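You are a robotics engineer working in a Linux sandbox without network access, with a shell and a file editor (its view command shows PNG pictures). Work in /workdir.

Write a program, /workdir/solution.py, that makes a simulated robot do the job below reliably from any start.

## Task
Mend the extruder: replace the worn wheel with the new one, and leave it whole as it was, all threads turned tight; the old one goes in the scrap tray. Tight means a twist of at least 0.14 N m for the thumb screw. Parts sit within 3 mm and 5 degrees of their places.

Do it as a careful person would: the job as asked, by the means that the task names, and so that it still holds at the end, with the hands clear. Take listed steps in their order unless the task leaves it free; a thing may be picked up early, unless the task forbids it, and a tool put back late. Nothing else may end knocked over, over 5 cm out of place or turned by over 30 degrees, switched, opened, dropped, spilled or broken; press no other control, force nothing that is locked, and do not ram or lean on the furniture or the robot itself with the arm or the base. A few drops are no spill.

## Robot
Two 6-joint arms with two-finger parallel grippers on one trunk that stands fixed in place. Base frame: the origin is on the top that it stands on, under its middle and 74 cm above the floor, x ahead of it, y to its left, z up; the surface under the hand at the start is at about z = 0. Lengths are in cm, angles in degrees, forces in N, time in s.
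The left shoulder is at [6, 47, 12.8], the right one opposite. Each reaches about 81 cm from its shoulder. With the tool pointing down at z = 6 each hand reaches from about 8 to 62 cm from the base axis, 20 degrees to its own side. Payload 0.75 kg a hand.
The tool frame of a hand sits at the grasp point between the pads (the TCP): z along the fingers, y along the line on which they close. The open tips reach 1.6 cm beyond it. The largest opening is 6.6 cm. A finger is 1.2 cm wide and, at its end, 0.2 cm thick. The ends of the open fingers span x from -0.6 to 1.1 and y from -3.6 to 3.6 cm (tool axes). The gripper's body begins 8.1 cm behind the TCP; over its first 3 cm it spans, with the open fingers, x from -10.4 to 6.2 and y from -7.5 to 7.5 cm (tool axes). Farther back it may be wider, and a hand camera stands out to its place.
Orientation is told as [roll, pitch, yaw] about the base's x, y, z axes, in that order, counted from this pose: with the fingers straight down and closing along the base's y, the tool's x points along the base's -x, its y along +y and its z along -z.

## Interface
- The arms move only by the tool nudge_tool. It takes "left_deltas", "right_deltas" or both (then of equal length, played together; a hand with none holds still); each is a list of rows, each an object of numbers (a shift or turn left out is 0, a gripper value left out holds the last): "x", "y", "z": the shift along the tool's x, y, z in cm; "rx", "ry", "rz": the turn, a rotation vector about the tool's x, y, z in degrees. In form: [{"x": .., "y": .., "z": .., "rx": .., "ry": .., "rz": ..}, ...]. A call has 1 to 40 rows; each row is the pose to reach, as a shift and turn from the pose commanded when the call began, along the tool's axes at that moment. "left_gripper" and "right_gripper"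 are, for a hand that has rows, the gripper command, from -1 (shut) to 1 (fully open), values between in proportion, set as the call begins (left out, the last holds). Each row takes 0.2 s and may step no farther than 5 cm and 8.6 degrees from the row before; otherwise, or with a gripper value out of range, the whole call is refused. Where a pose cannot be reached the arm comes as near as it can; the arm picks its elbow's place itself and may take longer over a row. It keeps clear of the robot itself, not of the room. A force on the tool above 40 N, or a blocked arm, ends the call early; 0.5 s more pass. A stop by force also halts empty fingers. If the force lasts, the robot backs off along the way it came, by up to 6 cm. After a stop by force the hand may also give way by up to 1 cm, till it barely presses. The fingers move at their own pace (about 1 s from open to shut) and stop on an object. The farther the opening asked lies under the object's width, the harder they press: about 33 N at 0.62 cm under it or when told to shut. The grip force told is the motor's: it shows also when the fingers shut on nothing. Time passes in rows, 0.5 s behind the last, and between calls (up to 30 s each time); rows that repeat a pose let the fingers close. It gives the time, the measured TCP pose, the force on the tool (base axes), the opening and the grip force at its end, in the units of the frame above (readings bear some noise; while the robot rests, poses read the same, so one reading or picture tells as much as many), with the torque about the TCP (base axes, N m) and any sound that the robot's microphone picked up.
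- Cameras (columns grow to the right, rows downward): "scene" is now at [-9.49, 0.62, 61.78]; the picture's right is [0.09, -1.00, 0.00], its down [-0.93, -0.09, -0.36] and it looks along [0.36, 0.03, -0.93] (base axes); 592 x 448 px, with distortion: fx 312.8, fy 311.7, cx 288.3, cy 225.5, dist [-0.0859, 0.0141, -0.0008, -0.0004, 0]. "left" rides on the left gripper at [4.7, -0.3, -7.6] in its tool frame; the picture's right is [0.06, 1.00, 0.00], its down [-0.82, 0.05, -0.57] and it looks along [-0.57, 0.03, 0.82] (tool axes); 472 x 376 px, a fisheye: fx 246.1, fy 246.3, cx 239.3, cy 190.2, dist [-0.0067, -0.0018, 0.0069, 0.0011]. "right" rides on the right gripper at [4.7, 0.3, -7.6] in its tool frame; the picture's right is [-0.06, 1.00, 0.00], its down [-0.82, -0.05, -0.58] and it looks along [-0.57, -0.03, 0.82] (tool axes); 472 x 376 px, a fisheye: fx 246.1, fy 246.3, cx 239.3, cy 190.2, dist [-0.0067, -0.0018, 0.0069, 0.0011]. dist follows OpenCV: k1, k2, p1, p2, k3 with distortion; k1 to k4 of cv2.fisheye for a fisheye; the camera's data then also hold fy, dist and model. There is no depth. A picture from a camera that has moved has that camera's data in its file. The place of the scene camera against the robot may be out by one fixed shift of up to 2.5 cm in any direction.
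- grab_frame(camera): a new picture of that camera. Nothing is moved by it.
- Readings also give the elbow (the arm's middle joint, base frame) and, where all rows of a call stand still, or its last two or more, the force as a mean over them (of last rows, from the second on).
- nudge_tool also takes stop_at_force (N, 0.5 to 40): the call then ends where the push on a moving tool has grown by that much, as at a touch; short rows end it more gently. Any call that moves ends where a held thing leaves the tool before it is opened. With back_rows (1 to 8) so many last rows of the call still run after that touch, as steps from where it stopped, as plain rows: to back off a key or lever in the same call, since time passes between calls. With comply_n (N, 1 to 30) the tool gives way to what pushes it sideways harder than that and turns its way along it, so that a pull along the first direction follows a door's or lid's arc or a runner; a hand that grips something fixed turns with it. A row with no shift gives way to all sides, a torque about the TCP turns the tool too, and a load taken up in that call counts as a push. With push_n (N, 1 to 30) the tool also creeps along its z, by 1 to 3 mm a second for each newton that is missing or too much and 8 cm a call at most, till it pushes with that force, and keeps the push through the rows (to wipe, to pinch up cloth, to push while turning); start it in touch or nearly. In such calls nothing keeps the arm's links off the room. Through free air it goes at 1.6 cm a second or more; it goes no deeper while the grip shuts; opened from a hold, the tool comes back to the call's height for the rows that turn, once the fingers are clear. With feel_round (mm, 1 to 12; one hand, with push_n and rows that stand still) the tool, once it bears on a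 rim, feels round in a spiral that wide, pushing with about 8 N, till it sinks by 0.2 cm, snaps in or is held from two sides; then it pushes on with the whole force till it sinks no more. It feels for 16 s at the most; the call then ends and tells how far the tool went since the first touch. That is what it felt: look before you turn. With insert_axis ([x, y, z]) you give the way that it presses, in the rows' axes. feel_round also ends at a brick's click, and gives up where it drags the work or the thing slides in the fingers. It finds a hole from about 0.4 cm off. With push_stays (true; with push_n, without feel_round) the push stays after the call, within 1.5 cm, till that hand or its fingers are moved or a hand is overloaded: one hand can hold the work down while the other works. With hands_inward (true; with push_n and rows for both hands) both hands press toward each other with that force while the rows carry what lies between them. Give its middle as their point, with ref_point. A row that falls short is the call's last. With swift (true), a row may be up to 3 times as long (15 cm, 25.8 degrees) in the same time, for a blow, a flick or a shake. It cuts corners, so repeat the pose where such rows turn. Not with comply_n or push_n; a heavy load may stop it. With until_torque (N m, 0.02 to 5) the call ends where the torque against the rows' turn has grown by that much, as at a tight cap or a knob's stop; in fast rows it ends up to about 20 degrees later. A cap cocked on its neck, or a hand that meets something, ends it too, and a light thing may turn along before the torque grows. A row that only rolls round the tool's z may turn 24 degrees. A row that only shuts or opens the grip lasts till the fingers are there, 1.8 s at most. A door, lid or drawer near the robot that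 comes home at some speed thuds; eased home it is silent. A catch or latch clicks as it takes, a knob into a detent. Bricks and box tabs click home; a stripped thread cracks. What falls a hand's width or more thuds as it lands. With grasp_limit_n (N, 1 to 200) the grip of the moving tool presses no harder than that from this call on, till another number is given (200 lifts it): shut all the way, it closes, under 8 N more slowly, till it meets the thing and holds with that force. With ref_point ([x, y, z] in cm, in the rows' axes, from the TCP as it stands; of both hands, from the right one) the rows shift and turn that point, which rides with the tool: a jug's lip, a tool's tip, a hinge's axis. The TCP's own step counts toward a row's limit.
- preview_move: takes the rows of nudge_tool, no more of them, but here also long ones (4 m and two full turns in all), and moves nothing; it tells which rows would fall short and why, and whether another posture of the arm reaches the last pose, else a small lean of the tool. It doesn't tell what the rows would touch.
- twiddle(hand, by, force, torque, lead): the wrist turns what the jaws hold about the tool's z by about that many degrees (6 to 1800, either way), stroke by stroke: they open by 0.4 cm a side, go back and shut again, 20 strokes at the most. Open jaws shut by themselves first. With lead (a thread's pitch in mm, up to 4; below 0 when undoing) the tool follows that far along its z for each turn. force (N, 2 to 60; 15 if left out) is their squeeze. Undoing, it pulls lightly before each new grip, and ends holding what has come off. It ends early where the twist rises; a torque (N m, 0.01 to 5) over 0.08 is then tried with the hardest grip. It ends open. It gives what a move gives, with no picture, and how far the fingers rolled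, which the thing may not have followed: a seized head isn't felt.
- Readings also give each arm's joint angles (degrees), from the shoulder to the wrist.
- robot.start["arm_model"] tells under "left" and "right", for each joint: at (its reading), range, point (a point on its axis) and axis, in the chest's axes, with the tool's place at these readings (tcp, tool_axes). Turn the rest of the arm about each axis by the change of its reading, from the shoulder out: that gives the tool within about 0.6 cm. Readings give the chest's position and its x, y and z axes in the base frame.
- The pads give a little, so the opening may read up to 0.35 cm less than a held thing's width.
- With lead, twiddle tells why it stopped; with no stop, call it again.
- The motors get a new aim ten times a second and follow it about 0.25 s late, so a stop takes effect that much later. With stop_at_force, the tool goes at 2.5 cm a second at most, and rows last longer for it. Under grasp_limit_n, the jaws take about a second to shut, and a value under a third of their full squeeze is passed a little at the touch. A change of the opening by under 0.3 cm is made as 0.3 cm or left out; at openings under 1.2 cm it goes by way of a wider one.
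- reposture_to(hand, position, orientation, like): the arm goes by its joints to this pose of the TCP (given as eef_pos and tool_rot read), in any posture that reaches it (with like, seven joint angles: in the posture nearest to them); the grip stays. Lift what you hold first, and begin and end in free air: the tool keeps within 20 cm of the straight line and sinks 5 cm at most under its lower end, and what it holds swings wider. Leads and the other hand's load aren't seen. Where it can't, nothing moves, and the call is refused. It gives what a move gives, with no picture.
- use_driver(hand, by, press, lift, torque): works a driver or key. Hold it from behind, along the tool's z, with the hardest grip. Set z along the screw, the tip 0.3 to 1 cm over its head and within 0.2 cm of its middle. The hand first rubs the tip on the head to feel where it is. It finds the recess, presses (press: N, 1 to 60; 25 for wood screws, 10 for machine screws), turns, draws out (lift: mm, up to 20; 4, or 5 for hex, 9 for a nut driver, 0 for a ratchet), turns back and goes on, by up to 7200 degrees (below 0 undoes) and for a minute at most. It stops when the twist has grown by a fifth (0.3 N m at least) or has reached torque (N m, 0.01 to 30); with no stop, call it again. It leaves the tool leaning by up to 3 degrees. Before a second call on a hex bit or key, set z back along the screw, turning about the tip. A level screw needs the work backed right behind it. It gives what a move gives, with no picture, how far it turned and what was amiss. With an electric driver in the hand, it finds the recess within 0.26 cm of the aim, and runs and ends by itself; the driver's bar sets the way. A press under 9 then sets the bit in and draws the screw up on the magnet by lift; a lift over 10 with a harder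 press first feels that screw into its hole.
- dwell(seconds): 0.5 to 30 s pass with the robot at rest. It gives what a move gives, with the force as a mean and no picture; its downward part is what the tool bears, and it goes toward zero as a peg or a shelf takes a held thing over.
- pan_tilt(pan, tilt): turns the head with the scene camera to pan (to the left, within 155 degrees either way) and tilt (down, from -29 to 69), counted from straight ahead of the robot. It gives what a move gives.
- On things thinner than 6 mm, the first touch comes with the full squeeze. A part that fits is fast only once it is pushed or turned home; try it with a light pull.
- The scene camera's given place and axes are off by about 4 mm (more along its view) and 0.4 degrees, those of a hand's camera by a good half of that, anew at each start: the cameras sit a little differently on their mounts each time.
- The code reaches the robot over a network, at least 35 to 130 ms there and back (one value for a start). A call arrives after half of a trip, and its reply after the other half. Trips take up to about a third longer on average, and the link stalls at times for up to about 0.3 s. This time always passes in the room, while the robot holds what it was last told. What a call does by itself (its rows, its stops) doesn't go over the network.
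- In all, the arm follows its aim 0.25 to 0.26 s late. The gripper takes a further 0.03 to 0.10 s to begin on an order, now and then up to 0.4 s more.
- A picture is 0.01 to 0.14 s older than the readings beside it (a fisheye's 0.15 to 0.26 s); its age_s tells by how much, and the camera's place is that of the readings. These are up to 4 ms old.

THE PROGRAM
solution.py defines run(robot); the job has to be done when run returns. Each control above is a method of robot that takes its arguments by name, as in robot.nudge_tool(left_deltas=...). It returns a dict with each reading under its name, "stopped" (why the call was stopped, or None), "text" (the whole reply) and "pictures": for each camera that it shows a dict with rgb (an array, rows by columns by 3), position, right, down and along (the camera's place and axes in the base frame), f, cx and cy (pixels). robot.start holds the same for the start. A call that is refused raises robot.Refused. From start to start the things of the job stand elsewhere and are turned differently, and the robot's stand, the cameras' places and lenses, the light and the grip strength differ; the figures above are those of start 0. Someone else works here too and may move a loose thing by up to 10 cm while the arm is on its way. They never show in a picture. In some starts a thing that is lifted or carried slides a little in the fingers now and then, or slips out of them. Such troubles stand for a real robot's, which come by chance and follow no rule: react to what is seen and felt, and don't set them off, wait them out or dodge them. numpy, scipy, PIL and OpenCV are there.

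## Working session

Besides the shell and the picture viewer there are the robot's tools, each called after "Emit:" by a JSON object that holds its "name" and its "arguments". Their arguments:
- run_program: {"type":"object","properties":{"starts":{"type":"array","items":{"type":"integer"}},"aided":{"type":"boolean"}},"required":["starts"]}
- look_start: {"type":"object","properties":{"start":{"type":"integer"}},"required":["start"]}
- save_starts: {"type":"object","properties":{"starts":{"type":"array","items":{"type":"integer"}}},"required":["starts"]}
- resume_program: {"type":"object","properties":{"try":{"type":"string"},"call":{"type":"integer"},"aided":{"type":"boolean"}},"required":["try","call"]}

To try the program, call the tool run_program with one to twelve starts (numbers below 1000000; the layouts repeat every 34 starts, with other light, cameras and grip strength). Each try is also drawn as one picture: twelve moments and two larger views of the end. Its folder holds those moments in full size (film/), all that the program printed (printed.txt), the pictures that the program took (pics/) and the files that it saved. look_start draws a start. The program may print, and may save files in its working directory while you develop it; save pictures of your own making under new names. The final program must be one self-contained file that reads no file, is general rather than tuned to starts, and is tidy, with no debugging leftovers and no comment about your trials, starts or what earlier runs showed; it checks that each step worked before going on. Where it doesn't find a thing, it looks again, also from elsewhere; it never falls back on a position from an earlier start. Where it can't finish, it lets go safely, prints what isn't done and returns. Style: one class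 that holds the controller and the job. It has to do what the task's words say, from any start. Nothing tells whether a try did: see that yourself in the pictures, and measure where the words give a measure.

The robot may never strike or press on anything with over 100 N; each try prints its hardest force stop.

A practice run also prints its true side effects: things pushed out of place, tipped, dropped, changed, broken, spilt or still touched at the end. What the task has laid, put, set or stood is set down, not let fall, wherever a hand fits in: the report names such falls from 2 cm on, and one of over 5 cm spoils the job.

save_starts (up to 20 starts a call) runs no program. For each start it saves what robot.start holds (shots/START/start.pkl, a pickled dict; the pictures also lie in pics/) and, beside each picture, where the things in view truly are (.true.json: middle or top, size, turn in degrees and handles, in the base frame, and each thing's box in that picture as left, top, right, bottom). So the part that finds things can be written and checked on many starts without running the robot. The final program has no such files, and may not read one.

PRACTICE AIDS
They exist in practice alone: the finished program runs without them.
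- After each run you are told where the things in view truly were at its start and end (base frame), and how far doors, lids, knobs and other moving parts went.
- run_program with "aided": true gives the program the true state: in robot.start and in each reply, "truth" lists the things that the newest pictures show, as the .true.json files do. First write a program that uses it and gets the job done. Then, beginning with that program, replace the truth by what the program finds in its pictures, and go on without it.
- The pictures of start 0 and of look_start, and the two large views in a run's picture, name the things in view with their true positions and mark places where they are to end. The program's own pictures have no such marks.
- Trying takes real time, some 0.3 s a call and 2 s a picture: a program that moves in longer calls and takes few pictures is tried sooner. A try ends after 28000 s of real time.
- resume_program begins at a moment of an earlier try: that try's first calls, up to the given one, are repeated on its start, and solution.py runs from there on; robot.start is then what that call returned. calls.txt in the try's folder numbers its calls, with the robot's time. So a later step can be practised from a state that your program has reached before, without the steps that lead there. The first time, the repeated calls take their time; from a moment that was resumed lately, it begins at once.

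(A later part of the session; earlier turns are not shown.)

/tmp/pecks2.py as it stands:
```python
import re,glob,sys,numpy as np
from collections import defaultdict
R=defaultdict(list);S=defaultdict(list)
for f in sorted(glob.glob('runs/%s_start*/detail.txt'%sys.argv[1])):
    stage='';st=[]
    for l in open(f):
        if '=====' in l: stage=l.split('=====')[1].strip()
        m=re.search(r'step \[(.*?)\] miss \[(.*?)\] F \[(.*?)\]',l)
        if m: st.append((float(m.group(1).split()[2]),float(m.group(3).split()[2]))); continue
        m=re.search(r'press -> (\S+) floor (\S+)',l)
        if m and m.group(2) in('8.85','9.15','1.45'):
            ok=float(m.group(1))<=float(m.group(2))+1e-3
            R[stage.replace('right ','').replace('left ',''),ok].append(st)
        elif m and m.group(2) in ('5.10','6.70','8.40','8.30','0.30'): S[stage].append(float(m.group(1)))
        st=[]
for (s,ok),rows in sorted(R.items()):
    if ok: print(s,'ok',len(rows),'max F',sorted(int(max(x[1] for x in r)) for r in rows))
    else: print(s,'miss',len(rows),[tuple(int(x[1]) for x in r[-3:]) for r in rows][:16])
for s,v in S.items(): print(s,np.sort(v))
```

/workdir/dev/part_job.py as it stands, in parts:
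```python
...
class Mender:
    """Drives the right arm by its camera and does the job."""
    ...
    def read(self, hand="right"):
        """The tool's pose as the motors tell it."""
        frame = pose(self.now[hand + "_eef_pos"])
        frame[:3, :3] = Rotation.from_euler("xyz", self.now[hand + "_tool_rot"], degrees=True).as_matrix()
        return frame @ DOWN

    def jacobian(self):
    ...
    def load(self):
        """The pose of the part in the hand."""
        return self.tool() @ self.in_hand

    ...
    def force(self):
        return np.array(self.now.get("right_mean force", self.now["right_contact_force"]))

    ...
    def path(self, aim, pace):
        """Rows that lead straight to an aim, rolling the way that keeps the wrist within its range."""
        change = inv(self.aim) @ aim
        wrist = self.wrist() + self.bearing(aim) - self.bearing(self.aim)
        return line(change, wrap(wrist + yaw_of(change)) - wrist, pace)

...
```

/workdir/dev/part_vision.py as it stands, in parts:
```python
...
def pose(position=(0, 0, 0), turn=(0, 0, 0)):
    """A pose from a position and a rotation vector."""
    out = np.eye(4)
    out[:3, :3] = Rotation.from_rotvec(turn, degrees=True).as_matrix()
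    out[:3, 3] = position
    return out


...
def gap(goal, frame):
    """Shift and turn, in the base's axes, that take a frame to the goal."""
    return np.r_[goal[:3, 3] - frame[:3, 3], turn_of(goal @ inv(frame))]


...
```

View /tmp/o.png

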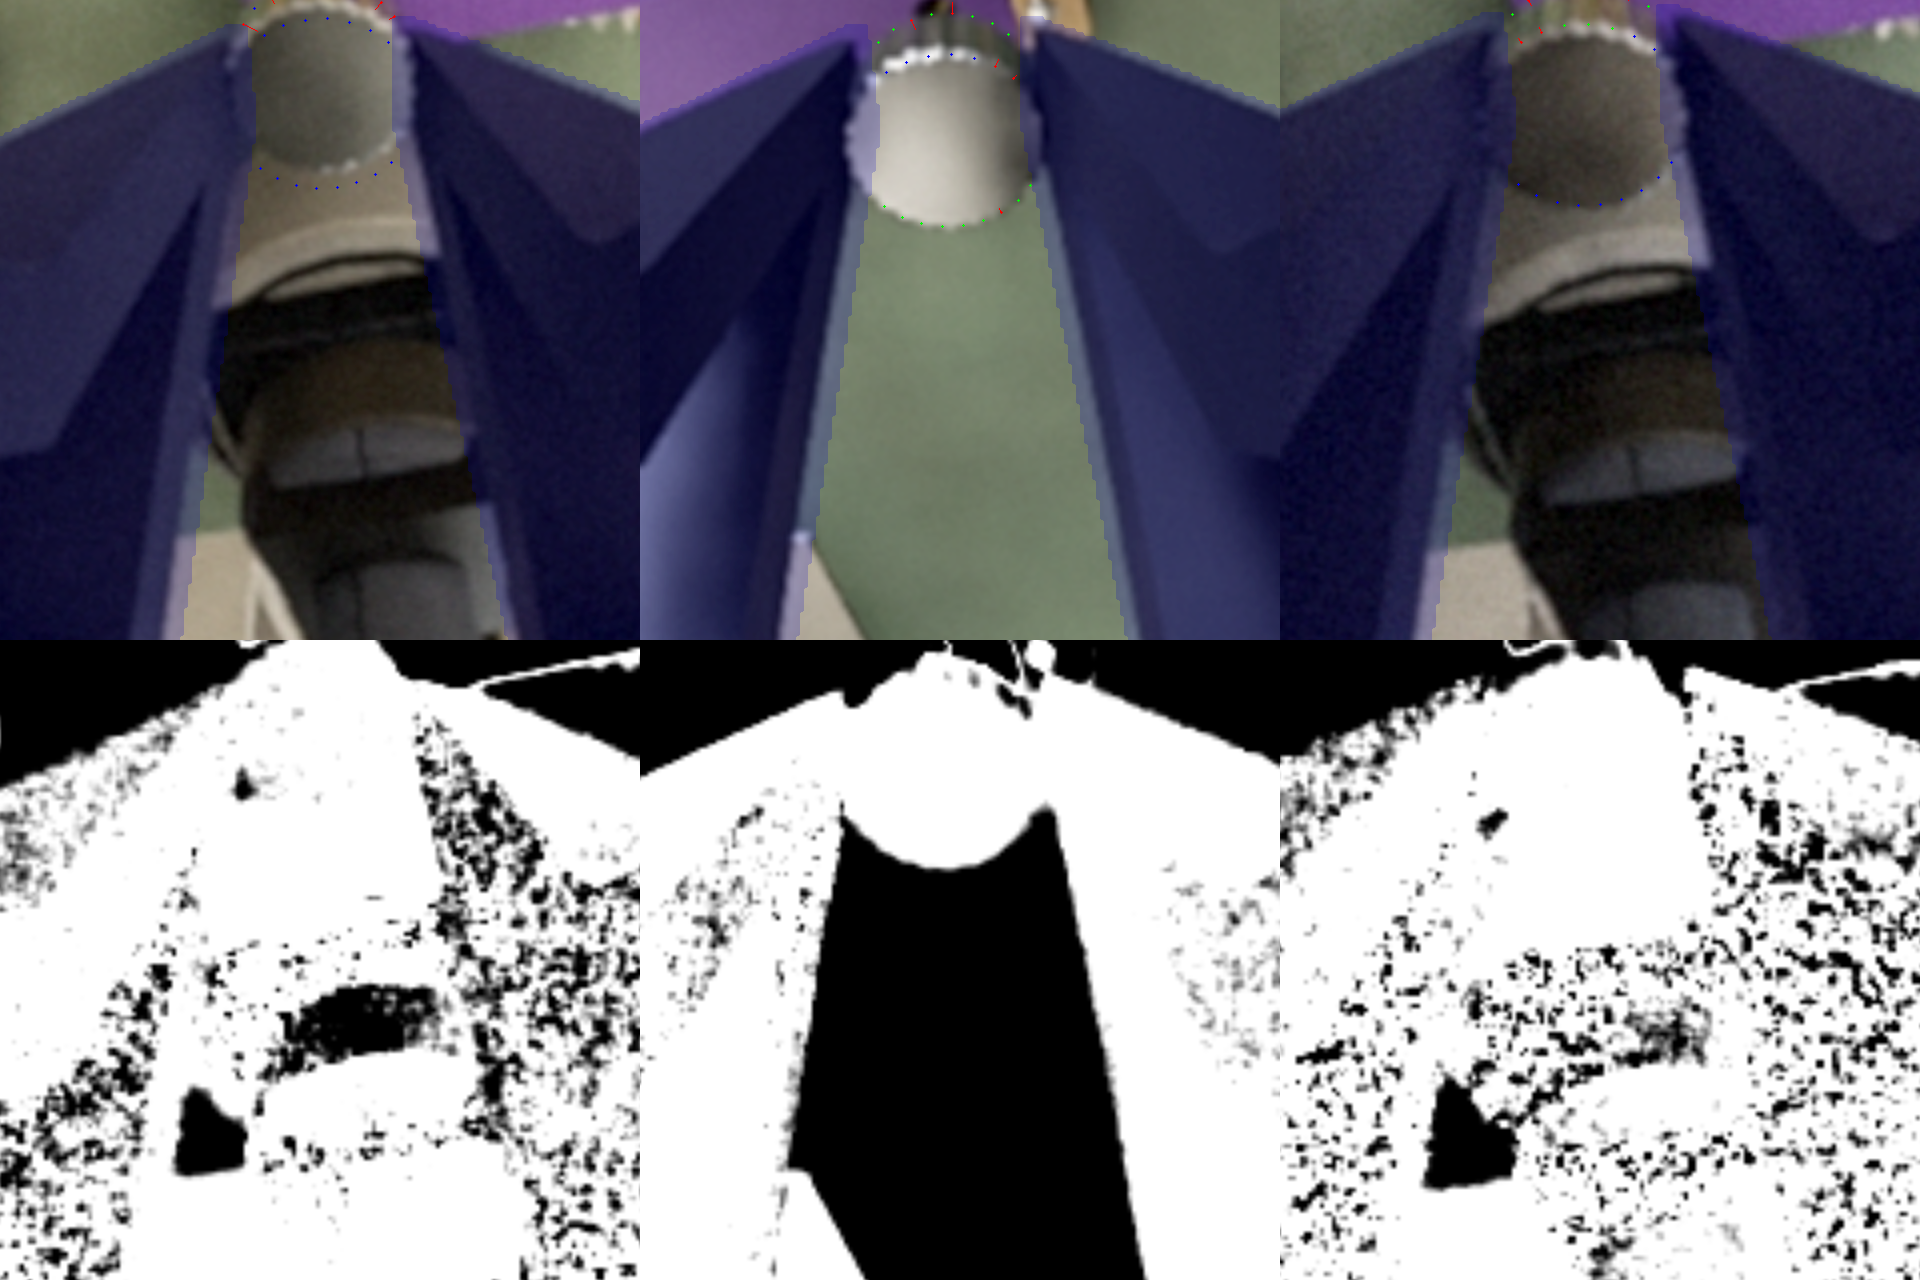

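```bash
cd /workdir; grep -h "choose" runs/040_start1*/detail.txt | grep -E "36 options" | awk '{print $4,$5,$6,$7,$8,$9,$10}' | cut -c1-50 | column -c 200 | head -14; sed -n '/take out the right/,/take out the left/p' runs/040_start114/detail.txt | cut -c1-230 | grep -v "  step" | head -70
```

```text
  20    30 ===== take out the right screw
  22    35 orient extruder [-0.42 -5.73 16.53] err [ 1.19 -0.02 -0.32  1.7   1.84 -0.98] fit 0.98 234
  26    39 orient extruder [ 0.11 -4.47 11.99] err [ 1.22  0.1  -0.29  1.61  1.62 -0.97] fit 0.97 214
  72   122 orient extruder [ 0.05 -4.46 15.47] err [ 1.09  0.05 -0.19  1.77  1.56 -1.04] fit 0.98 250
  74   123 orient extruder [ 0.13 -4.   14.85] err [ 1.16 -0.1  -0.08  1.66  1.52 -1.04] fit 0.99 251
  82   132 close right screw 1.82 33.1 moved [0.01 0.04 0.03] F [-0.19 -3.59 -0.34]
  86   135 choose [ 16.07 -21.48   4.88] yaw 160 axis [-0.  0. -1.] cost 8.5 crowd 0.0 strain 0.0 36 options 0.0 s
  90   141 orient screw block [-0.18  2.81 16.42] err [ 1.16 -0.1  -0.08  1.66  1.52 -1.04] fit 1.00 164 load [ 0.14  2.74 13.34] TRUE [  6.1 -15.2  13.4] 95.0 1 block [  6.14 -17.8    0.  ] TRUE [  6. -18.   0.] -90.0 0
  90   141 refine right screw [  6.28 -15.06  13.4 ] 69.6 0.48 15 in hand [ 0.35 -0.    3.02] was [ 0.35 -0.    3.08] TRUE [  6.1 -15.2  13.4] 95.0 1
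  90   141 refine right screw [  6.25 -15.05  13.36] 69.6 0.48 15 in hand [0.32 0.   3.06] was [ 0.35 -0.    3.08] TRUE [  6.1 -15.2  13.4] 95.0 1
  94   145 orient screw block [-0.38  2.61  5.87] err [ 1.16 -0.1  -0.08  1.66  1.52 -1.04] fit 0.99 124 load [-0.07  2.53  2.81] TRUE [  6.  -15.5   2.9] 96.0 1 block [  6.25 -17.88   0.03] TRUE [  6. -18.   0.] -90.0 0
  94   145 refine right screw [  6.19 -15.34   2.82] 70.1 0.55 17 in hand [ 0.32 -0.    3.08] was [ 0.32 -0.    3.06] TRUE [  6.  -15.5   2.9] 96.0 1
  94   145 refine right screw [  6.19 -15.35   2.83] 70.1 0.55 17 in hand [ 0.33 -0.    3.07] was [ 0.32 -0.    3.06] TRUE [  6.  -15.5   2.9] 96.0 1
 103   153 press -> 1.72 floor 1.45
 107   156 orient screw block [-0.29  2.68  5.76] err [ 1.16 -0.1  -0.08  1.66  1.52 -1.04] fit 1.00 122 load [0.02 2.58 2.68] TRUE [  6.1 -15.5   2.7] 95.0 1 block [  6.24 -17.9    0.04] TRUE [  6. -18.   0.] -90.0 0
 107   156 refine right screw [  6.26 -15.32   2.72] 69.8 0.58 18 in hand [ 0.33 -0.    3.07] was [ 0.33 -0.    3.07] TRUE [  6.1 -15.5   2.7] 95.0 1
 107   156 refine right screw [  6.27 -15.32   2.73] 69.8 0.58 18 in hand [ 0.34 -0.    3.06] was [ 0.33 -0.    3.07] TRUE [  6.1 -15.5   2.7] 95.0 1
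 113   162 press -> 1.74 floor 1.45
 117   166 orient screw block [-0.3   2.63  5.79] err [ 1.16 -0.1  -0.08  1.66  1.52 -1.04] fit 1.00 120 load [0.01 2.51 2.73] TRUE [  6.1 -15.7   2.8] 95.0 0 block [  6.34 -18.06   0.02] TRUE [  6.  -18.2   0. ] -90.0 0
 117   166 refine right screw [  6.35 -15.55   2.75] 69.9 0.55 17 in hand [ 0.34 -0.    3.05] was [ 0.34 -0.    3.06] TRUE [  6.1 -15.7   2.8] 95.0 0
 117   166 refine right screw [  6.36 -15.55   2.76] 69.9 0.55 17 in hand [ 0.34 -0.    3.05] was [ 0.34 -0.    3.06] TRUE [  6.1 -15.7   2.8] 95.0 0
 126   175 press -> 1.74 floor 1.45
 130   178 orient screw block [-0.31  2.67  5.76] err [ 1.16 -0.1  -0.08  1.66  1.52 -1.04] fit 1.00 121 load [0.02 2.58 2.71] TRUE [  6.1 -15.7   2.7] 96.0 1 block [  6.25 -18.14  -0.01] TRUE [  6.  -18.3   0. ] -90.0 0
 130   178 refine right screw [  6.28 -15.57   2.72] 70.2 0.65 20 in hand [ 0.34 -0.    3.03] was [ 0.34 -0.    3.05] TRUE [  6.1 -15.7   2.7] 96.0 1
 130   178 refine right screw [  6.27 -15.57   2.7 ] 70.2 0.58 18 in hand [0.33 0.   3.05] was [ 0.34 -0.    3.05] TRUE [  6.1 -15.7   2.7] 96.0 1
 135   183 press -> 1.69 floor 1.45
 139   186 orient screw block [-0.4   3.3   5.88] err [ 1.16 -0.1  -0.08  1.66  1.52 -1.04] fit 1.00 134 load [-0.07  3.23  2.84] TRUE [  6.3 -15.5   2.9] 95.0 8 block [  6.44 -18.52  -0.02] TRUE [  6.2 -18.7   0. ] -91.0 0
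 139   186 refine right screw [  6.42 -15.29   2.81] 69.8 0.52 16 in hand [ 0.33 -0.    3.06] was [0.33 0.   3.05] TRUE [  6.3 -15.5   2.9] 95.0 8
 139   186 refine right screw [  6.4  -15.28   2.78] 69.8 0.55 17 in hand [0.31 0.   3.09] was [0.33 0.   3.05] TRUE [  6.3 -15.5   2.9] 95.0 8
 149   196 press -> 1.63 floor 1.45
 152   198 orient screw block [-0.57  2.9   6.02] err [ 1.16 -0.1  -0.08  1.66  1.52 -1.04] fit 1.00 135 load [-0.28  2.83  2.93] TRUE [  6.3 -16.3   4.4] 95.0 12 block [  6.57 -18.9    0.01] TRUE [  6.3 -19.    0. ] -92.0 0
 152   198 refine right screw [  6.39 -16.07   2.93] 69.3 0.48 15 in hand [0.31 0.   3.1 ] was [0.31 0.   3.09] TRUE [  6.3 -16.3   4.4] 95.0 12
 152   198 refine right screw [  6.39 -16.07   2.93] 69.3 0.48 15 in hand [ 0.31 -0.    3.09] was [0.31 0.   3.09] TRUE [  6.3 -16.3   4.4] 95.0 12
 162   208 press -> 1.58 floor 1.45
 166   211 orient screw block [0.15 2.71 5.75] err [ 1.16 -0.1  -0.08  1.66  1.52 -1.04] fit 1.00 110 load [0.44 2.62 2.65] TRUE [  7.  -16.7   4.1] 94.0 13 block [  6.47 -19.04   0.01] TRUE [  6.2 -19.2   0. ] -92.0 0
 166   211 refine right screw [  7.02 -16.43   2.63] 68.0 0.45 14 in hand [0.31 0.   3.13] was [0.31 0.   3.09] TRUE [  7.  -16.7   4.1] 94.0 13
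 166   211 refine right screw [  7.03 -16.44   2.65] 68.0 0.45 14 in hand [ 0.33 -0.    3.1 ] was [0.31 0.   3.09] TRUE [  7.  -16.7   4.1] 94.0 13
 175   220 press -> 1.58 floor 1.45
 179   223 orient screw block [-0.27  2.9   5.88] err [ 1.16 -0.1  -0.08  1.66  1.52 -1.04] fit 1.00 126 load [0.05 2.83 2.77] TRUE [  6.5 -16.5   4.3] 94.0 13 block [  6.37 -19.11   0.01] TRUE [  6.1 -19.3   0. ] -92.0 0
 179   223 refine right screw [  6.54 -16.28   2.8 ] 67.7 0.45 14 in hand [0.33 0.   3.09] was [0.33 0.   3.1 ] TRUE [  6.5 -16.5   4.3] 94.0 13
 179   223 refine right screw [  6.54 -16.28   2.79] 67.7 0.45 14 in hand [0.32 0.   3.1 ] was [0.33 0.   3.1 ] TRUE [  6.5 -16.5   4.3] 94.0 13
 190   234 press -> 1.58 floor 1.45
 194   237 orient screw block [-0.05  2.3   5.75] err [ 1.16 -0.1  -0.08  1.66  1.52 -1.04] fit 0.99 109 load [0.24 2.17 2.65] TRUE [  6.7 -17.2   4.1] 94.0 13 block [  6.35 -19.12   0.01] TRUE [  6.1 -19.2   0. ] -94.0 0
 194   237 refine right screw [  6.73 -16.97   2.68] 67.7 0.52 16 in hand [ 0.32 -0.    3.09] was [0.32 0.   3.1 ] TRUE [  6.7 -17.2   4.1] 94.0 13
 194   237 refine right screw [  6.73 -16.97   2.67] 67.7 0.52 16 in hand [0.32 0.   3.09] was [0.32 0.   3.1 ] TRUE [  6.7 -17.2   4.1] 94.0 13
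 202   245 press -> 1.56 floor 1.45
 206   248 orient screw block [-0.44  2.98  5.96] err [ 1.16 -0.1  -0.08  1.66  1.52 -1.04] fit 1.00 133 load [-0.13  2.89  2.87] TRUE [  6.2 -16.7   4.3] 93.0 13 block [  6.23 -19.33   0.  ] TRUE [  5.9 -19.5   0. ] -94.0 0
 206   248 refine right screw [  6.29 -16.43   2.86] 66.4 0.39 12 in hand [ 0.32 -0.    3.1 ] was [0.32 0.   3.09] TRUE [  6.2 -16.7   4.3] 93.0 13
 206   248 refine right screw [  6.3  -16.44   2.87] 66.4 0.39 12 in hand [ 0.32 -0.    3.09] was [0.32 0.   3.09] TRUE [  6.2 -16.7   4.3] 93.0 13
 213   255 press -> 1.59 floor 1.45
 215   256 choose [ 20.   -11.68   3.09] yaw 90 axis [-0.  0. -1.] cost 5.8 crowd 0.0 strain 0.0 1040 options 0.0 s
 227   273 press -> -0.20 floor -1.30
 228   275 let go right screw [ 9.74 -6.27 -0.2 ]
 228   275 TROUBLE the right screw does not go into its place
 232   280 orient extruder [ 0.18 -0.35 16.59] err [ 0.96 -0.11 -0.03  1.74  1.31 -1.2 ] fit 0.98 241
 232   280 locate right screw
 233   280 sight right screw 0.96 [ 9.02 -2.75  0.  ] TRUE [ 9.4 -2.7  1.3] -18.0 180
 234   280 choose [19.4 -4.4  7. ] yaw 90 axis [ 0.  0. -1.] cost 7.0 crowd 0.0 strain 0.0 36 options 0.0 s
 237   283 sight right screw 0.89 [ 9.42 -2.55  0.  ] TRUE [ 9.4 -2.7  1.3] -18.0 180
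 237   283 study right screw True 180 [ 9.3  -2.65  2.55] TRUE [ 9.4 -2.7  1.3] -18.0 180
 237   283 located right screw 180 [ 9.3  -2.65  2.55] 
 237   283 ===== take out the left screwbash: column: command not found
```

```bash
cd /workdir; sed -n '/take out the right/,/take out the left/p' runs/040_start114/detail.txt | cut -c1-130 | grep -E "  step|press" | head -48; grep -h -A1 -E "^ *[0-9]+ +[0-9]+ orient screw block" runs/040_start114/detail.txt | head -0; python3 /tmp/pecks2.py 040 | tail -40
```

```text
  83   133   step [-0.02 -4.64  9.64] miss [ 0.02  0.06 -0.24] F [ 0.2  0.1 -3.5]
  84   134   step [ 0.01 -4.53 10.41] miss [-0.01 -0.06  0.03] F [ 1.8  0.4 -3.4]
 100   150   step [  6.44 -15.09   2.47] miss [-0.17 -0.35 -0.19] F [0.2 0.7 2.4]
 101   152   step [  6.29 -15.51   2.11] miss [-0.02  0.04  0.06] F [-0.8 -0.2  1. ]
 102   152   step [  6.33 -15.31   1.85] miss [-0.06 -0.14 -0.04] F [-0.2  0.5  1.7]
 103   153   step [  6.43 -15.14   1.74] miss [-0.15 -0.29 -0.2 ] F [ 0.3 -0.5  7.8]
 103   153 press -> 1.72 floor 1.45
 110   160   step [  6.4  -15.18   2.52] miss [-0.14 -0.29 -0.19] F [0.  0.1 1.4]
 111   161   step [  6.26 -15.4    2.25] miss [-0.01 -0.08 -0.03] F [-0.1  0.6  2.4]
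 112   162   step [  6.31 -15.37   1.92] miss [-0.08 -0.12  0.03] F [-0.7 -0.3  1.3]
 113   162   step [  6.5  -15.25   1.78] miss [-0.22 -0.21 -0.15] F [ 1.2 -0.2 10.1]
 113   162 press -> 1.74 floor 1.45
 123   172   step [  6.48 -15.57   2.5 ] miss [-0.03 -0.12 -0.07] F [-0.3  0.8  1.4]
 124   173   step [  6.48 -15.6    2.16] miss [-0.03 -0.1   0.04] F [0.9 1.1 1.6]
 125   174   step [  6.61 -15.52   1.84] miss [-0.14 -0.14  0.03] F [1.2 0.2 1.8]
 126   175   step [  6.54 -15.56   1.76] miss [-0.07 -0.11 -0.22] F [ 1.6 -0.9  9.3]
 126   175 press -> 1.74 floor 1.45
 132   180   step [  6.13 -15.55   2.3 ] miss [ 0.03 -0.13  0.01] F [0.  1.1 1.9]
 133   181   step [  6.16 -15.5    1.97] miss [-0.01 -0.19  0.03] F [-0.4  0.5  1. ]
 134   182   step [  6.37 -15.35   1.78] miss [-0.21 -0.32 -0.11] F [0.1 0.7 4. ]
 135   183   step [  6.48 -15.41   1.69] miss [-0.31 -0.25 -0.21] F [ 2.5  3.4 14.3]
 135   183 press -> 1.69 floor 1.45
 145   192   step [  6.64 -15.6    2.4 ] miss [-0.09 -0.37 -0.1 ] F [1.1 1.4 2.3]
 146   193   step [  6.49 -15.91   2.18] miss [ 0.04 -0.07 -0.08] F [-0.1  0.7  1.3]
 147   194   step [  6.55 -15.84   1.88] miss [-0.02 -0.15 -0.  ] F [1.  0.3 2.2]
 148   195   step [  6.61 -15.71   1.66] miss [-0.07 -0.27 -0.08] F [0.2 0.2 6.7]
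 149   196   step [  6.77 -15.75   1.61] miss [-0.22 -0.23 -0.11] F [ 1.7  1.6 12.8]
 149   196 press -> 1.63 floor 1.45
 158   204   step [  6.79 -16.28   2.6 ] miss [-0.16 -0.3  -0.25] F [0.4 2.5 2.4]
 159   205   step [  6.69 -16.48   2.35] miss [-0.08 -0.12 -0.06] F [-0.5  0.8  2.1]
 160   206   step [  6.71 -16.43   2.07] miss [-0.09 -0.17 -0.02] F [-0.8  0.4  2.3]
 161   207   step [  6.72 -16.41   1.82] miss [-0.11 -0.19 -0.05] F [0.3 1.6 2.2]
 162   208   step [  6.74 -16.45   1.59] miss [-0.1  -0.14 -0.06] F [ 1.4  0.3 10.1]
 162   208 press -> 1.58 floor 1.45
 172   217   step [  6.86 -16.64   2.43] miss [-0.06 -0.07 -0.06] F [ 0.9 -0.5  0.7]
 173   218   step [  6.92 -16.54   2.07] miss [-0.1  -0.15  0.07] F [1.6 1.3 2.2]
 174   218   step [  6.8  -16.68   1.73] miss [-0.01 -0.05  0.04] F [-0.1 -0.3  1.6]
 175   220   step [  6.83 -16.51   1.59] miss [-0.03 -0.2  -0.17] F [-0.3 -0.8  8.7]
 175   220 press -> 1.58 floor 1.45
 185   229   step [  6.3  -16.43   2.45] miss [-0.04 -0.19 -0.08] F [0.5 1.4 1.4]
 186   230   step [  6.27 -16.54   2.19] miss [-0.02 -0.09 -0.04] F [-0.5 -1.2  1.3]
 187   231   step [  6.38 -16.46   1.88] miss [-0.12 -0.14  0.01] F [-0.6  0.1  2. ]
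 188   232   step [  6.36 -16.4    1.59] miss [-0.1  -0.18 -0.01] F [0.5 1.6 5.4]
 189   233   step [  6.41 -16.41   1.59] miss [-0.15 -0.19 -0.15] F [-0.9 -3.8  1.7]
 190   234   step [  6.47 -16.24   1.59] miss [-0.2  -0.35 -0.3 ] F [0.4 0.6 6.5]
 190   234 press -> 1.58 floor 1.45
 198   241   step [  7.05 -16.75   2.44] miss [-0.2  -0.1  -0.17] F [0.5 0.3 2.6]
 199   242   step [  6.85 -16.79   2.13] miss [-0.03 -0.07  0.  ] F [0.7 0.1 2.1]
fit the bridge miss 5 [(2, 4, 15), (0, 1, 11), (0, 1, 15), (1, 1, 8), (2, 2, 10)]
fit the bridge ok 10 max F [1, 1, 2, 5, 5, 10, 11, 11, 12, 12]
fit the gear miss 2 [(1, 0, 13), (1, 1, 13)]
fit the gear ok 10 max F [1, 1, 1, 2, 2, 2, 2, 2, 3, 3]
fit the new wheel miss 3 [(1, 2, 5), (0, 1, 6), (2, 1, 6)]
fit the new wheel ok 10 max F [1, 2, 2, 2, 2, 2, 3, 3, 4, 5]
fit the screw miss 6 [(0, 1, 9), (0, 2, 13), (13,), (0, 3, 0), (0, 1, 10), (1, 7, 7)]
fit the screw ok 23 max F [1, 1, 1, 1, 1, 2, 2, 2, 2, 2, 2, 2, 2, 2, 2, 3, 3, 4, 5, 7, 8, 11, 11]
take out the screw miss 22 [(1, 4, 17), (1, 1, 16), (1, 3, 18), (2, 3, 16), (2, 1, 19), (1, 0, 17), (1, 2, 8), (1, 6, 9), (1, 1, 7), (2, 1, 10), (1, 1, 9), (1, 4, 14), (2, 6, 12), (2, 2, 10), (2, 1, 8), (5, 1, 6)]
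take out the screw ok 19 max F [1, 2, 2, 2, 2, 2, 2, 2, 2, 2, 2, 2, 3, 3, 3, 3, 3, 3, 5]
take out the right screw [0.51 0.54 0.56 0.56 0.62 0.63 0.65 0.65 0.75]
take out the left screw [0.47 0.47 0.48 0.58 0.6  0.63 0.65 0.65 0.66 0.78]
fit the new wheel [5.4  5.41 5.41 5.41 5.43 5.43 5.44 5.45 5.45 5.48]
fit the gear [6.91 6.95 6.96 6.96 6.97 6.98 7.03 7.04 7.05 7.05]
fit the bridge [8.69 8.72 8.74 8.74 8.76 8.76 8.76 8.76 8.77 8.83]
fit the right screw [8.48 8.48 8.5  8.56 8.56 8.6  8.61 8.67 8.86 8.87]
fit the left screw [8.54 8.6  8.6  8.61 8.61 8.62 8.63 8.64 8.65 8.68 8.94 9.03 9.09]
```

```bash
cd /workdir; cat > /tmp/drift.py <<'E'
import re,glob,sys,numpy as np,collections
np.set_printoptions(precision=2,suppress=True,linewidth=200)
D=collections.defaultdict(list)
for run in sys.argv[1:]:
  for f in sorted(glob.glob('runs/%s_start*/detail.txt'%run)):
    stage='';cur=[]
    for l in open(f):
        if '=====' in l: stage=l.split('=====')[1].strip(); cur=[]
        m=re.search(r'step \[(.*?)\] miss \[(.*?)\] F \[(.*?)\]',l)
        if m: cur.append([np.array(g.split(),float) for g in m.groups()])
        elif 'press ->' in l:
            if re.search(r'floor (1.45|9.15|8.85)',l):
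                free=[c for c in cur if c[2][2]<3.5]
                rows=[]
                for p,miss,F in free:
                    r=p[:2]+(12,-6)-(6,-47); r/=np.linalg.norm(r)
                    rows.append((miss[:2]@r,miss[1]*r[0]-miss[0]*r[1],miss[2]))
                D[stage].append((f,np.array(rows)))
            cur=[]
        else: cur=[]
for s,v in D.items():
    print(s)
    for k in range(5):
        a=np.array([r[k] for f,r in v if len(r)>k])
        if len(a)>3: print('  ',k,len(a),a.mean(0),a.std(0))
    by=collections.defaultdict(list)
    for f,r in v: by[f].extend(r[1:,0] if len(r)>1 else [])
    print('   per run',np.array([np.mean(x) for x in by.values()]))
E
python3 /tmp/drift.py 039 040
```

```text
take out the right screw
   0 30 [-0.18 -0.02 -0.1 ] [0.11 0.05 0.1 ]
   1 30 [-0.09 -0.01  0.01] [0.09 0.04 0.08]
   2 25 [-0.11 -0.    0.01] [0.07 0.04 0.05]
   3 18 [-0.11  0.   -0.01] [0.12 0.04 0.07]
   4 9 [-0.12  0.02  0.01] [0.05 0.04 0.06]
   per run [-0.11 -0.11 -0.04  0.02 -0.03 -0.05  0.   -0.03 -0.14 -0.11 -0.08 -0.19 -0.08 -0.14 -0.09 -0.09 -0.06]
take out the left screw
   0 26 [-0.12  0.01 -0.04] [0.07 0.04 0.1 ]
   1 26 [-0.11 -0.   -0.03] [0.09 0.04 0.06]
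   2 19 [-0.04 -0.   -0.03] [0.06 0.03 0.07]
   3 16 [-0.08 -0.01  0.02] [0.07 0.04 0.06]
   4 6 [-0.09 -0.02  0.01] [0.03 0.07 0.04]
   per run [-0.04 -0.05 -0.08 -0.03 -0.03 -0.01 -0.13 -0.08 -0.14 -0.12 -0.08 -0.11 -0.03 -0.12 -0.11 -0.09 -0.07]
fit the new wheel
   0 20 [-0.03 -0.   -0.07] [0.08 0.07 0.11]
   1 20 [-0.01  0.   -0.01] [0.06 0.06 0.1 ]
   2 20 [-0.   -0.01 -0.02] [0.05 0.04 0.08]
   3 19 [ 0.01 -0.    0.01] [0.04 0.02 0.09]
   4 5 [ 0.01 -0.    0.07] [0.03 0.02 0.04]
   per run [ 0.01 -0.02 -0.    0.   -0.01  0.05  0.01 -0.01  0.01  0.02 -0.04 -0.    0.02 -0.04 -0.01  0.02  0.02]
fit the gear
   0 20 [-0.04  0.02 -0.05] [0.08 0.06 0.14]
   1 20 [-0.    0.    0.03] [0.04 0.07 0.11]
   2 19 [-0.01  0.01 -0.  ] [0.06 0.05 0.07]
   3 16 [-0.01 -0.02  0.  ] [0.03 0.02 0.09]
   4 7 [ 0.   -0.01  0.06] [0.03 0.02 0.09]
   per run [ 0.02 -0.02 -0.02  0.02 -0.01  0.    0.01 -0.01 -0.02  0.01 -0.03 -0.02  0.   -0.01 -0.02 -0.    0.02]
fit the bridge
   0 23 [-0.04  0.02 -0.07] [0.07 0.06 0.08]
   1 23 [-0.    0.01  0.03] [0.04 0.06 0.11]
   2 21 [-0.01  0.   -0.02] [0.07 0.04 0.09]
   3 11 [-0.01  0.   -0.02] [0.03 0.02 0.05]
   per run [-0.02  0.03  0.01  0.08  0.01 -0.    0.02 -0.02 -0.05 -0.01 -0.01 -0.07  0.05 -0.03 -0.    0.03  0.01]
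fit the right screw
   0 25 [-0.05  0.01 -0.09] [0.06 0.05 0.08]
   1 24 [-0.03 -0.    0.03] [0.06 0.05 0.06]
   2 17 [-0.03  0.02 -0.01] [0.05 0.05 0.11]
   3 14 [0.01 0.   0.05] [0.05 0.07 0.12]
   4 6 [-0.03 -0.   -0.01] [0.03 0.06 0.06]
   per run [ 0.02 -0.02 -0.08  0.08 -0.01 -0.01 -0.01 -0.03 -0.04 -0.08 -0.03 -0.04  0.   -0.02 -0.04 -0.   -0.02]
fit the left screw
   0 31 [-0.03 -0.   -0.05] [0.08 0.06 0.11]
   1 31 [-0.01 -0.   -0.02] [0.06 0.05 0.1 ]
   2 26 [-0.01  0.01 -0.03] [0.05 0.06 0.14]
   3 17 [0.   0.01 0.03] [0.04 0.05 0.14]
   4 6 [-0.02 -0.03  0.03] [0.04 0.05 0.09]
   per run [ 0.01 -0.01  0.03  0.03  0.01 -0.04 -0.01 -0.01 -0.02 -0.07  0.01 -0.03 -0.02  0.01 -0.01  0.01 -0.02]
```

```bash
cd /workdir; cat > /tmp/jl.py <<'E'
import sys,pickle,re; sys.path.insert(0,'/workdir/dev')
from dbg import *
import part_job as J
st=pickle.load(open('shots/0/start.pkl','rb'))
class R: start=st
for run,rng in (('040_start114',range(95,127)),('040_start108',range(0,0))):
    L=pickle.load(open('runs/%s/log.pkl'%run,'rb'))
    m=J.Mender(R); prev=None
    for i in rng:
        l=L[i]
        if l['name']!='nudge_tool': continue
        aim=l['cmd']; r=l['args']['right_deltas'][-1]; new=aim@pose([r[k] for k in 'xyz'],[r[k] for k in('rx','ry','rz')])
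        k=i-1
        while 'right_eef_pos' not in L[k]['out']: k-=1
        m.now=L[k]['out']; Jc=m.jacobian(); q0=np.array(m.now['right_joint angles']); r0=m.read()
        s0=np.linalg.solve(Jc,gap(aim,r0)); dc=np.linalg.solve(Jc,gap(new,aim))
        m.now=l['out']; dq=np.linalg.solve(Jc,gap(m.read(),r0))
        print(i+1,'slack',s0[1:4],'cmd',dc[1:4],'moved',dq[1:4],'xyz',gap(m.read(),r0)[:3],'Fz',m.force()[2])
print(Jc[:3,1:4])
E
python3 /tmp/jl.py
```

```text
96 slack [ 0.1  -0.52 -0.1 ] cmd [ 0.39 -0.04 -0.18] moved [ 0.52 -0.14 -0.01] xyz [ 0.11 -0.06 -0.2 ] Fz -0.5
97 slack [-0.03 -0.42 -0.26] cmd [-2.19  0.43 -0.16] moved [-0.62  0.03 -0.24] xyz [0.04 0.05 0.3 ] Fz -2.2
98 slack [-1.59 -0.03 -0.18] cmd [1.68 0.08 0.09] moved [ 0.02 -0.04 -0.13] xyz [-0.02 -0.2   0.  ] Fz 0.5
99 slack [0.08 0.09 0.04] cmd [0.46 0.12 0.22] moved [ 0.7  -0.02  0.24] xyz [ 0.03  0.24 -0.33] Fz 1.1
100 slack [-0.16  0.23  0.02] cmd [ 0.2   0.47 -0.03] moved [0.22 0.01 0.01] xyz [ 0.1   0.16 -0.11] Fz 2.4
101 slack [-0.18  0.69 -0.03] cmd [ 0.12  0.55 -0.05] moved [-0.04  0.89 -0.16] xyz [-0.16 -0.39 -0.36] Fz 1.0
102 slack [-0.01  0.35  0.09] cmd [ 0.62 -0.02  0.12] moved [0.53 0.   0.12] xyz [ 0.04  0.18 -0.26] Fz 1.7
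103 slack [0.08 0.33 0.09] cmd [ 0.43  0.21 -0.  ] moved [0.2  0.02 0.01] xyz [ 0.09  0.15 -0.1 ] Fz 7.8
104 slack [0.31 0.51 0.08] cmd [-3.9  -1.95  0.06] moved [-2.   -1.15 -0.07] xyz [-0.06 -0.06  1.45] Fz -3.7
105 slack [-1.5  -0.39  0.19] cmd [1.85 0.8  0.05] moved [0.11 0.03 0.27] xyz [ 0.03  0.23 -0.06] Fz 1.9
106 slack [ 0.24  0.38 -0.04] cmd [ 0.5   0.31 -0.23] moved [ 0.65  0.19 -0.07] xyz [-0.1  -0.31 -0.42] Fz 1.8
108 slack [ 0.11  0.5  -0.2 ] cmd [-0.04  0.28 -0.14] moved [-0.01  0.48 -0.27] xyz [-0.07 -0.28 -0.2 ] Fz 1.0
109 slack [ 0.09  0.3  -0.07] cmd [-0.03 -1.15  0.14] moved [ 0.01 -0.24  0.01] xyz [0.09 0.12 0.1 ] Fz -0.5
110 slack [ 0.06 -0.61  0.06] cmd [0.34 0.92 0.1 ] moved [ 0.29 -0.06  0.01] xyz [ 0.09  0.28 -0.11] Fz 1.4
111 slack [0.1  0.37 0.15] cmd [0.19 0.47 0.09] moved [0.1  0.51 0.36] xyz [-0.13 -0.21 -0.27] Fz 2.4
112 slack [ 0.2   0.33 -0.12] cmd [ 0.43  0.21 -0.28] moved [ 0.65  0.03 -0.03] xyz [ 0.06  0.04 -0.33] Fz 1.3
113 slack [-0.01  0.51 -0.38] cmd [ 0.21  0.47 -0.24] moved [ 0.02  0.34 -0.5 ] xyz [ 0.14  0.1  -0.14] Fz 10.1
114 slack [ 0.18  0.64 -0.13] cmd [-3.86 -1.95  0.36] moved [-1.9  -0.95 -0.05] xyz [-0.13  0.    1.32] Fz -3.7
115 slack [-1.69 -0.45  0.27] cmd [1.94 0.49 0.33] moved [ 0.06 -0.01  0.51] xyz [-0.05 -0.04 -0.03] Fz 1.2
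116 slack [0.2  0.05 0.08] cmd [ 0.54  0.14 -0.2 ] moved [ 0.63  0.03 -0.04] xyz [ 0.09 -0.23 -0.33] Fz 0.7
118 slack [ 0.12  0.17 -0.09] cmd [-0.12  0.47 -0.15] moved [ 0.14  0.13 -0.24] xyz [ 0.16  0.15 -0.12] Fz 1.8
119 slack [-0.14  0.5   0.01] cmd [-2.18  0.33  0.1 ] moved [-0.65  0.38  0.16] xyz [ 0.02 -0.18  0.16] Fz -1.9
120 slack [-1.68  0.45 -0.04] cmd [ 1.61 -0.04 -0.08] moved [-0.02  0.17 -0.16] xyz [-0.08 -0.29 -0.07] Fz 0.2
121 slack [-0.05  0.24  0.04] cmd [ 0.4  -1.    0.09] moved [ 0.27 -0.46  0.03] xyz [0.17 0.41 0.07] Fz -0.2
122 slack [ 0.08 -0.31  0.1 ] cmd [0.12 0.65 0.05] moved [-0.    0.14  0.11] xyz [-0.18  0.03 -0.06] Fz 1.5
123 slack [0.2  0.2  0.04] cmd [ 0.36  0.27 -0.05] moved [0.34 0.13 0.11] xyz [ 0.02 -0.16 -0.23] Fz 1.4
124 slack [ 0.23  0.34 -0.14] cmd [ 0.31  0.35 -0.18] moved [ 0.46  0.27 -0.03] xyz [ 0.   -0.02 -0.34] Fz 1.6
125 slack [ 0.09  0.42 -0.28] cmd [ 0.28  0.39 -0.13] moved [ 0.2   0.55 -0.24] xyz [ 0.1   0.05 -0.32] Fz 1.8
126 slack [ 0.16  0.26 -0.18] cmd [0.5  0.12 0.1 ] moved [0.07 0.11 0.12] xyz [-0.07 -0.03 -0.08] Fz 9.3
127 slack [ 0.59  0.27 -0.2 ] cmd [-3.7  -2.13  0.06] moved [-1.36 -1.65 -0.09] xyz [0.   0.08 1.34] Fz -3.4
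[[-0.06 -0.27 -0.25]
 [-0.13 -0.61  0.1 ]
 [-0.5  -0.43 -0.01]]
```

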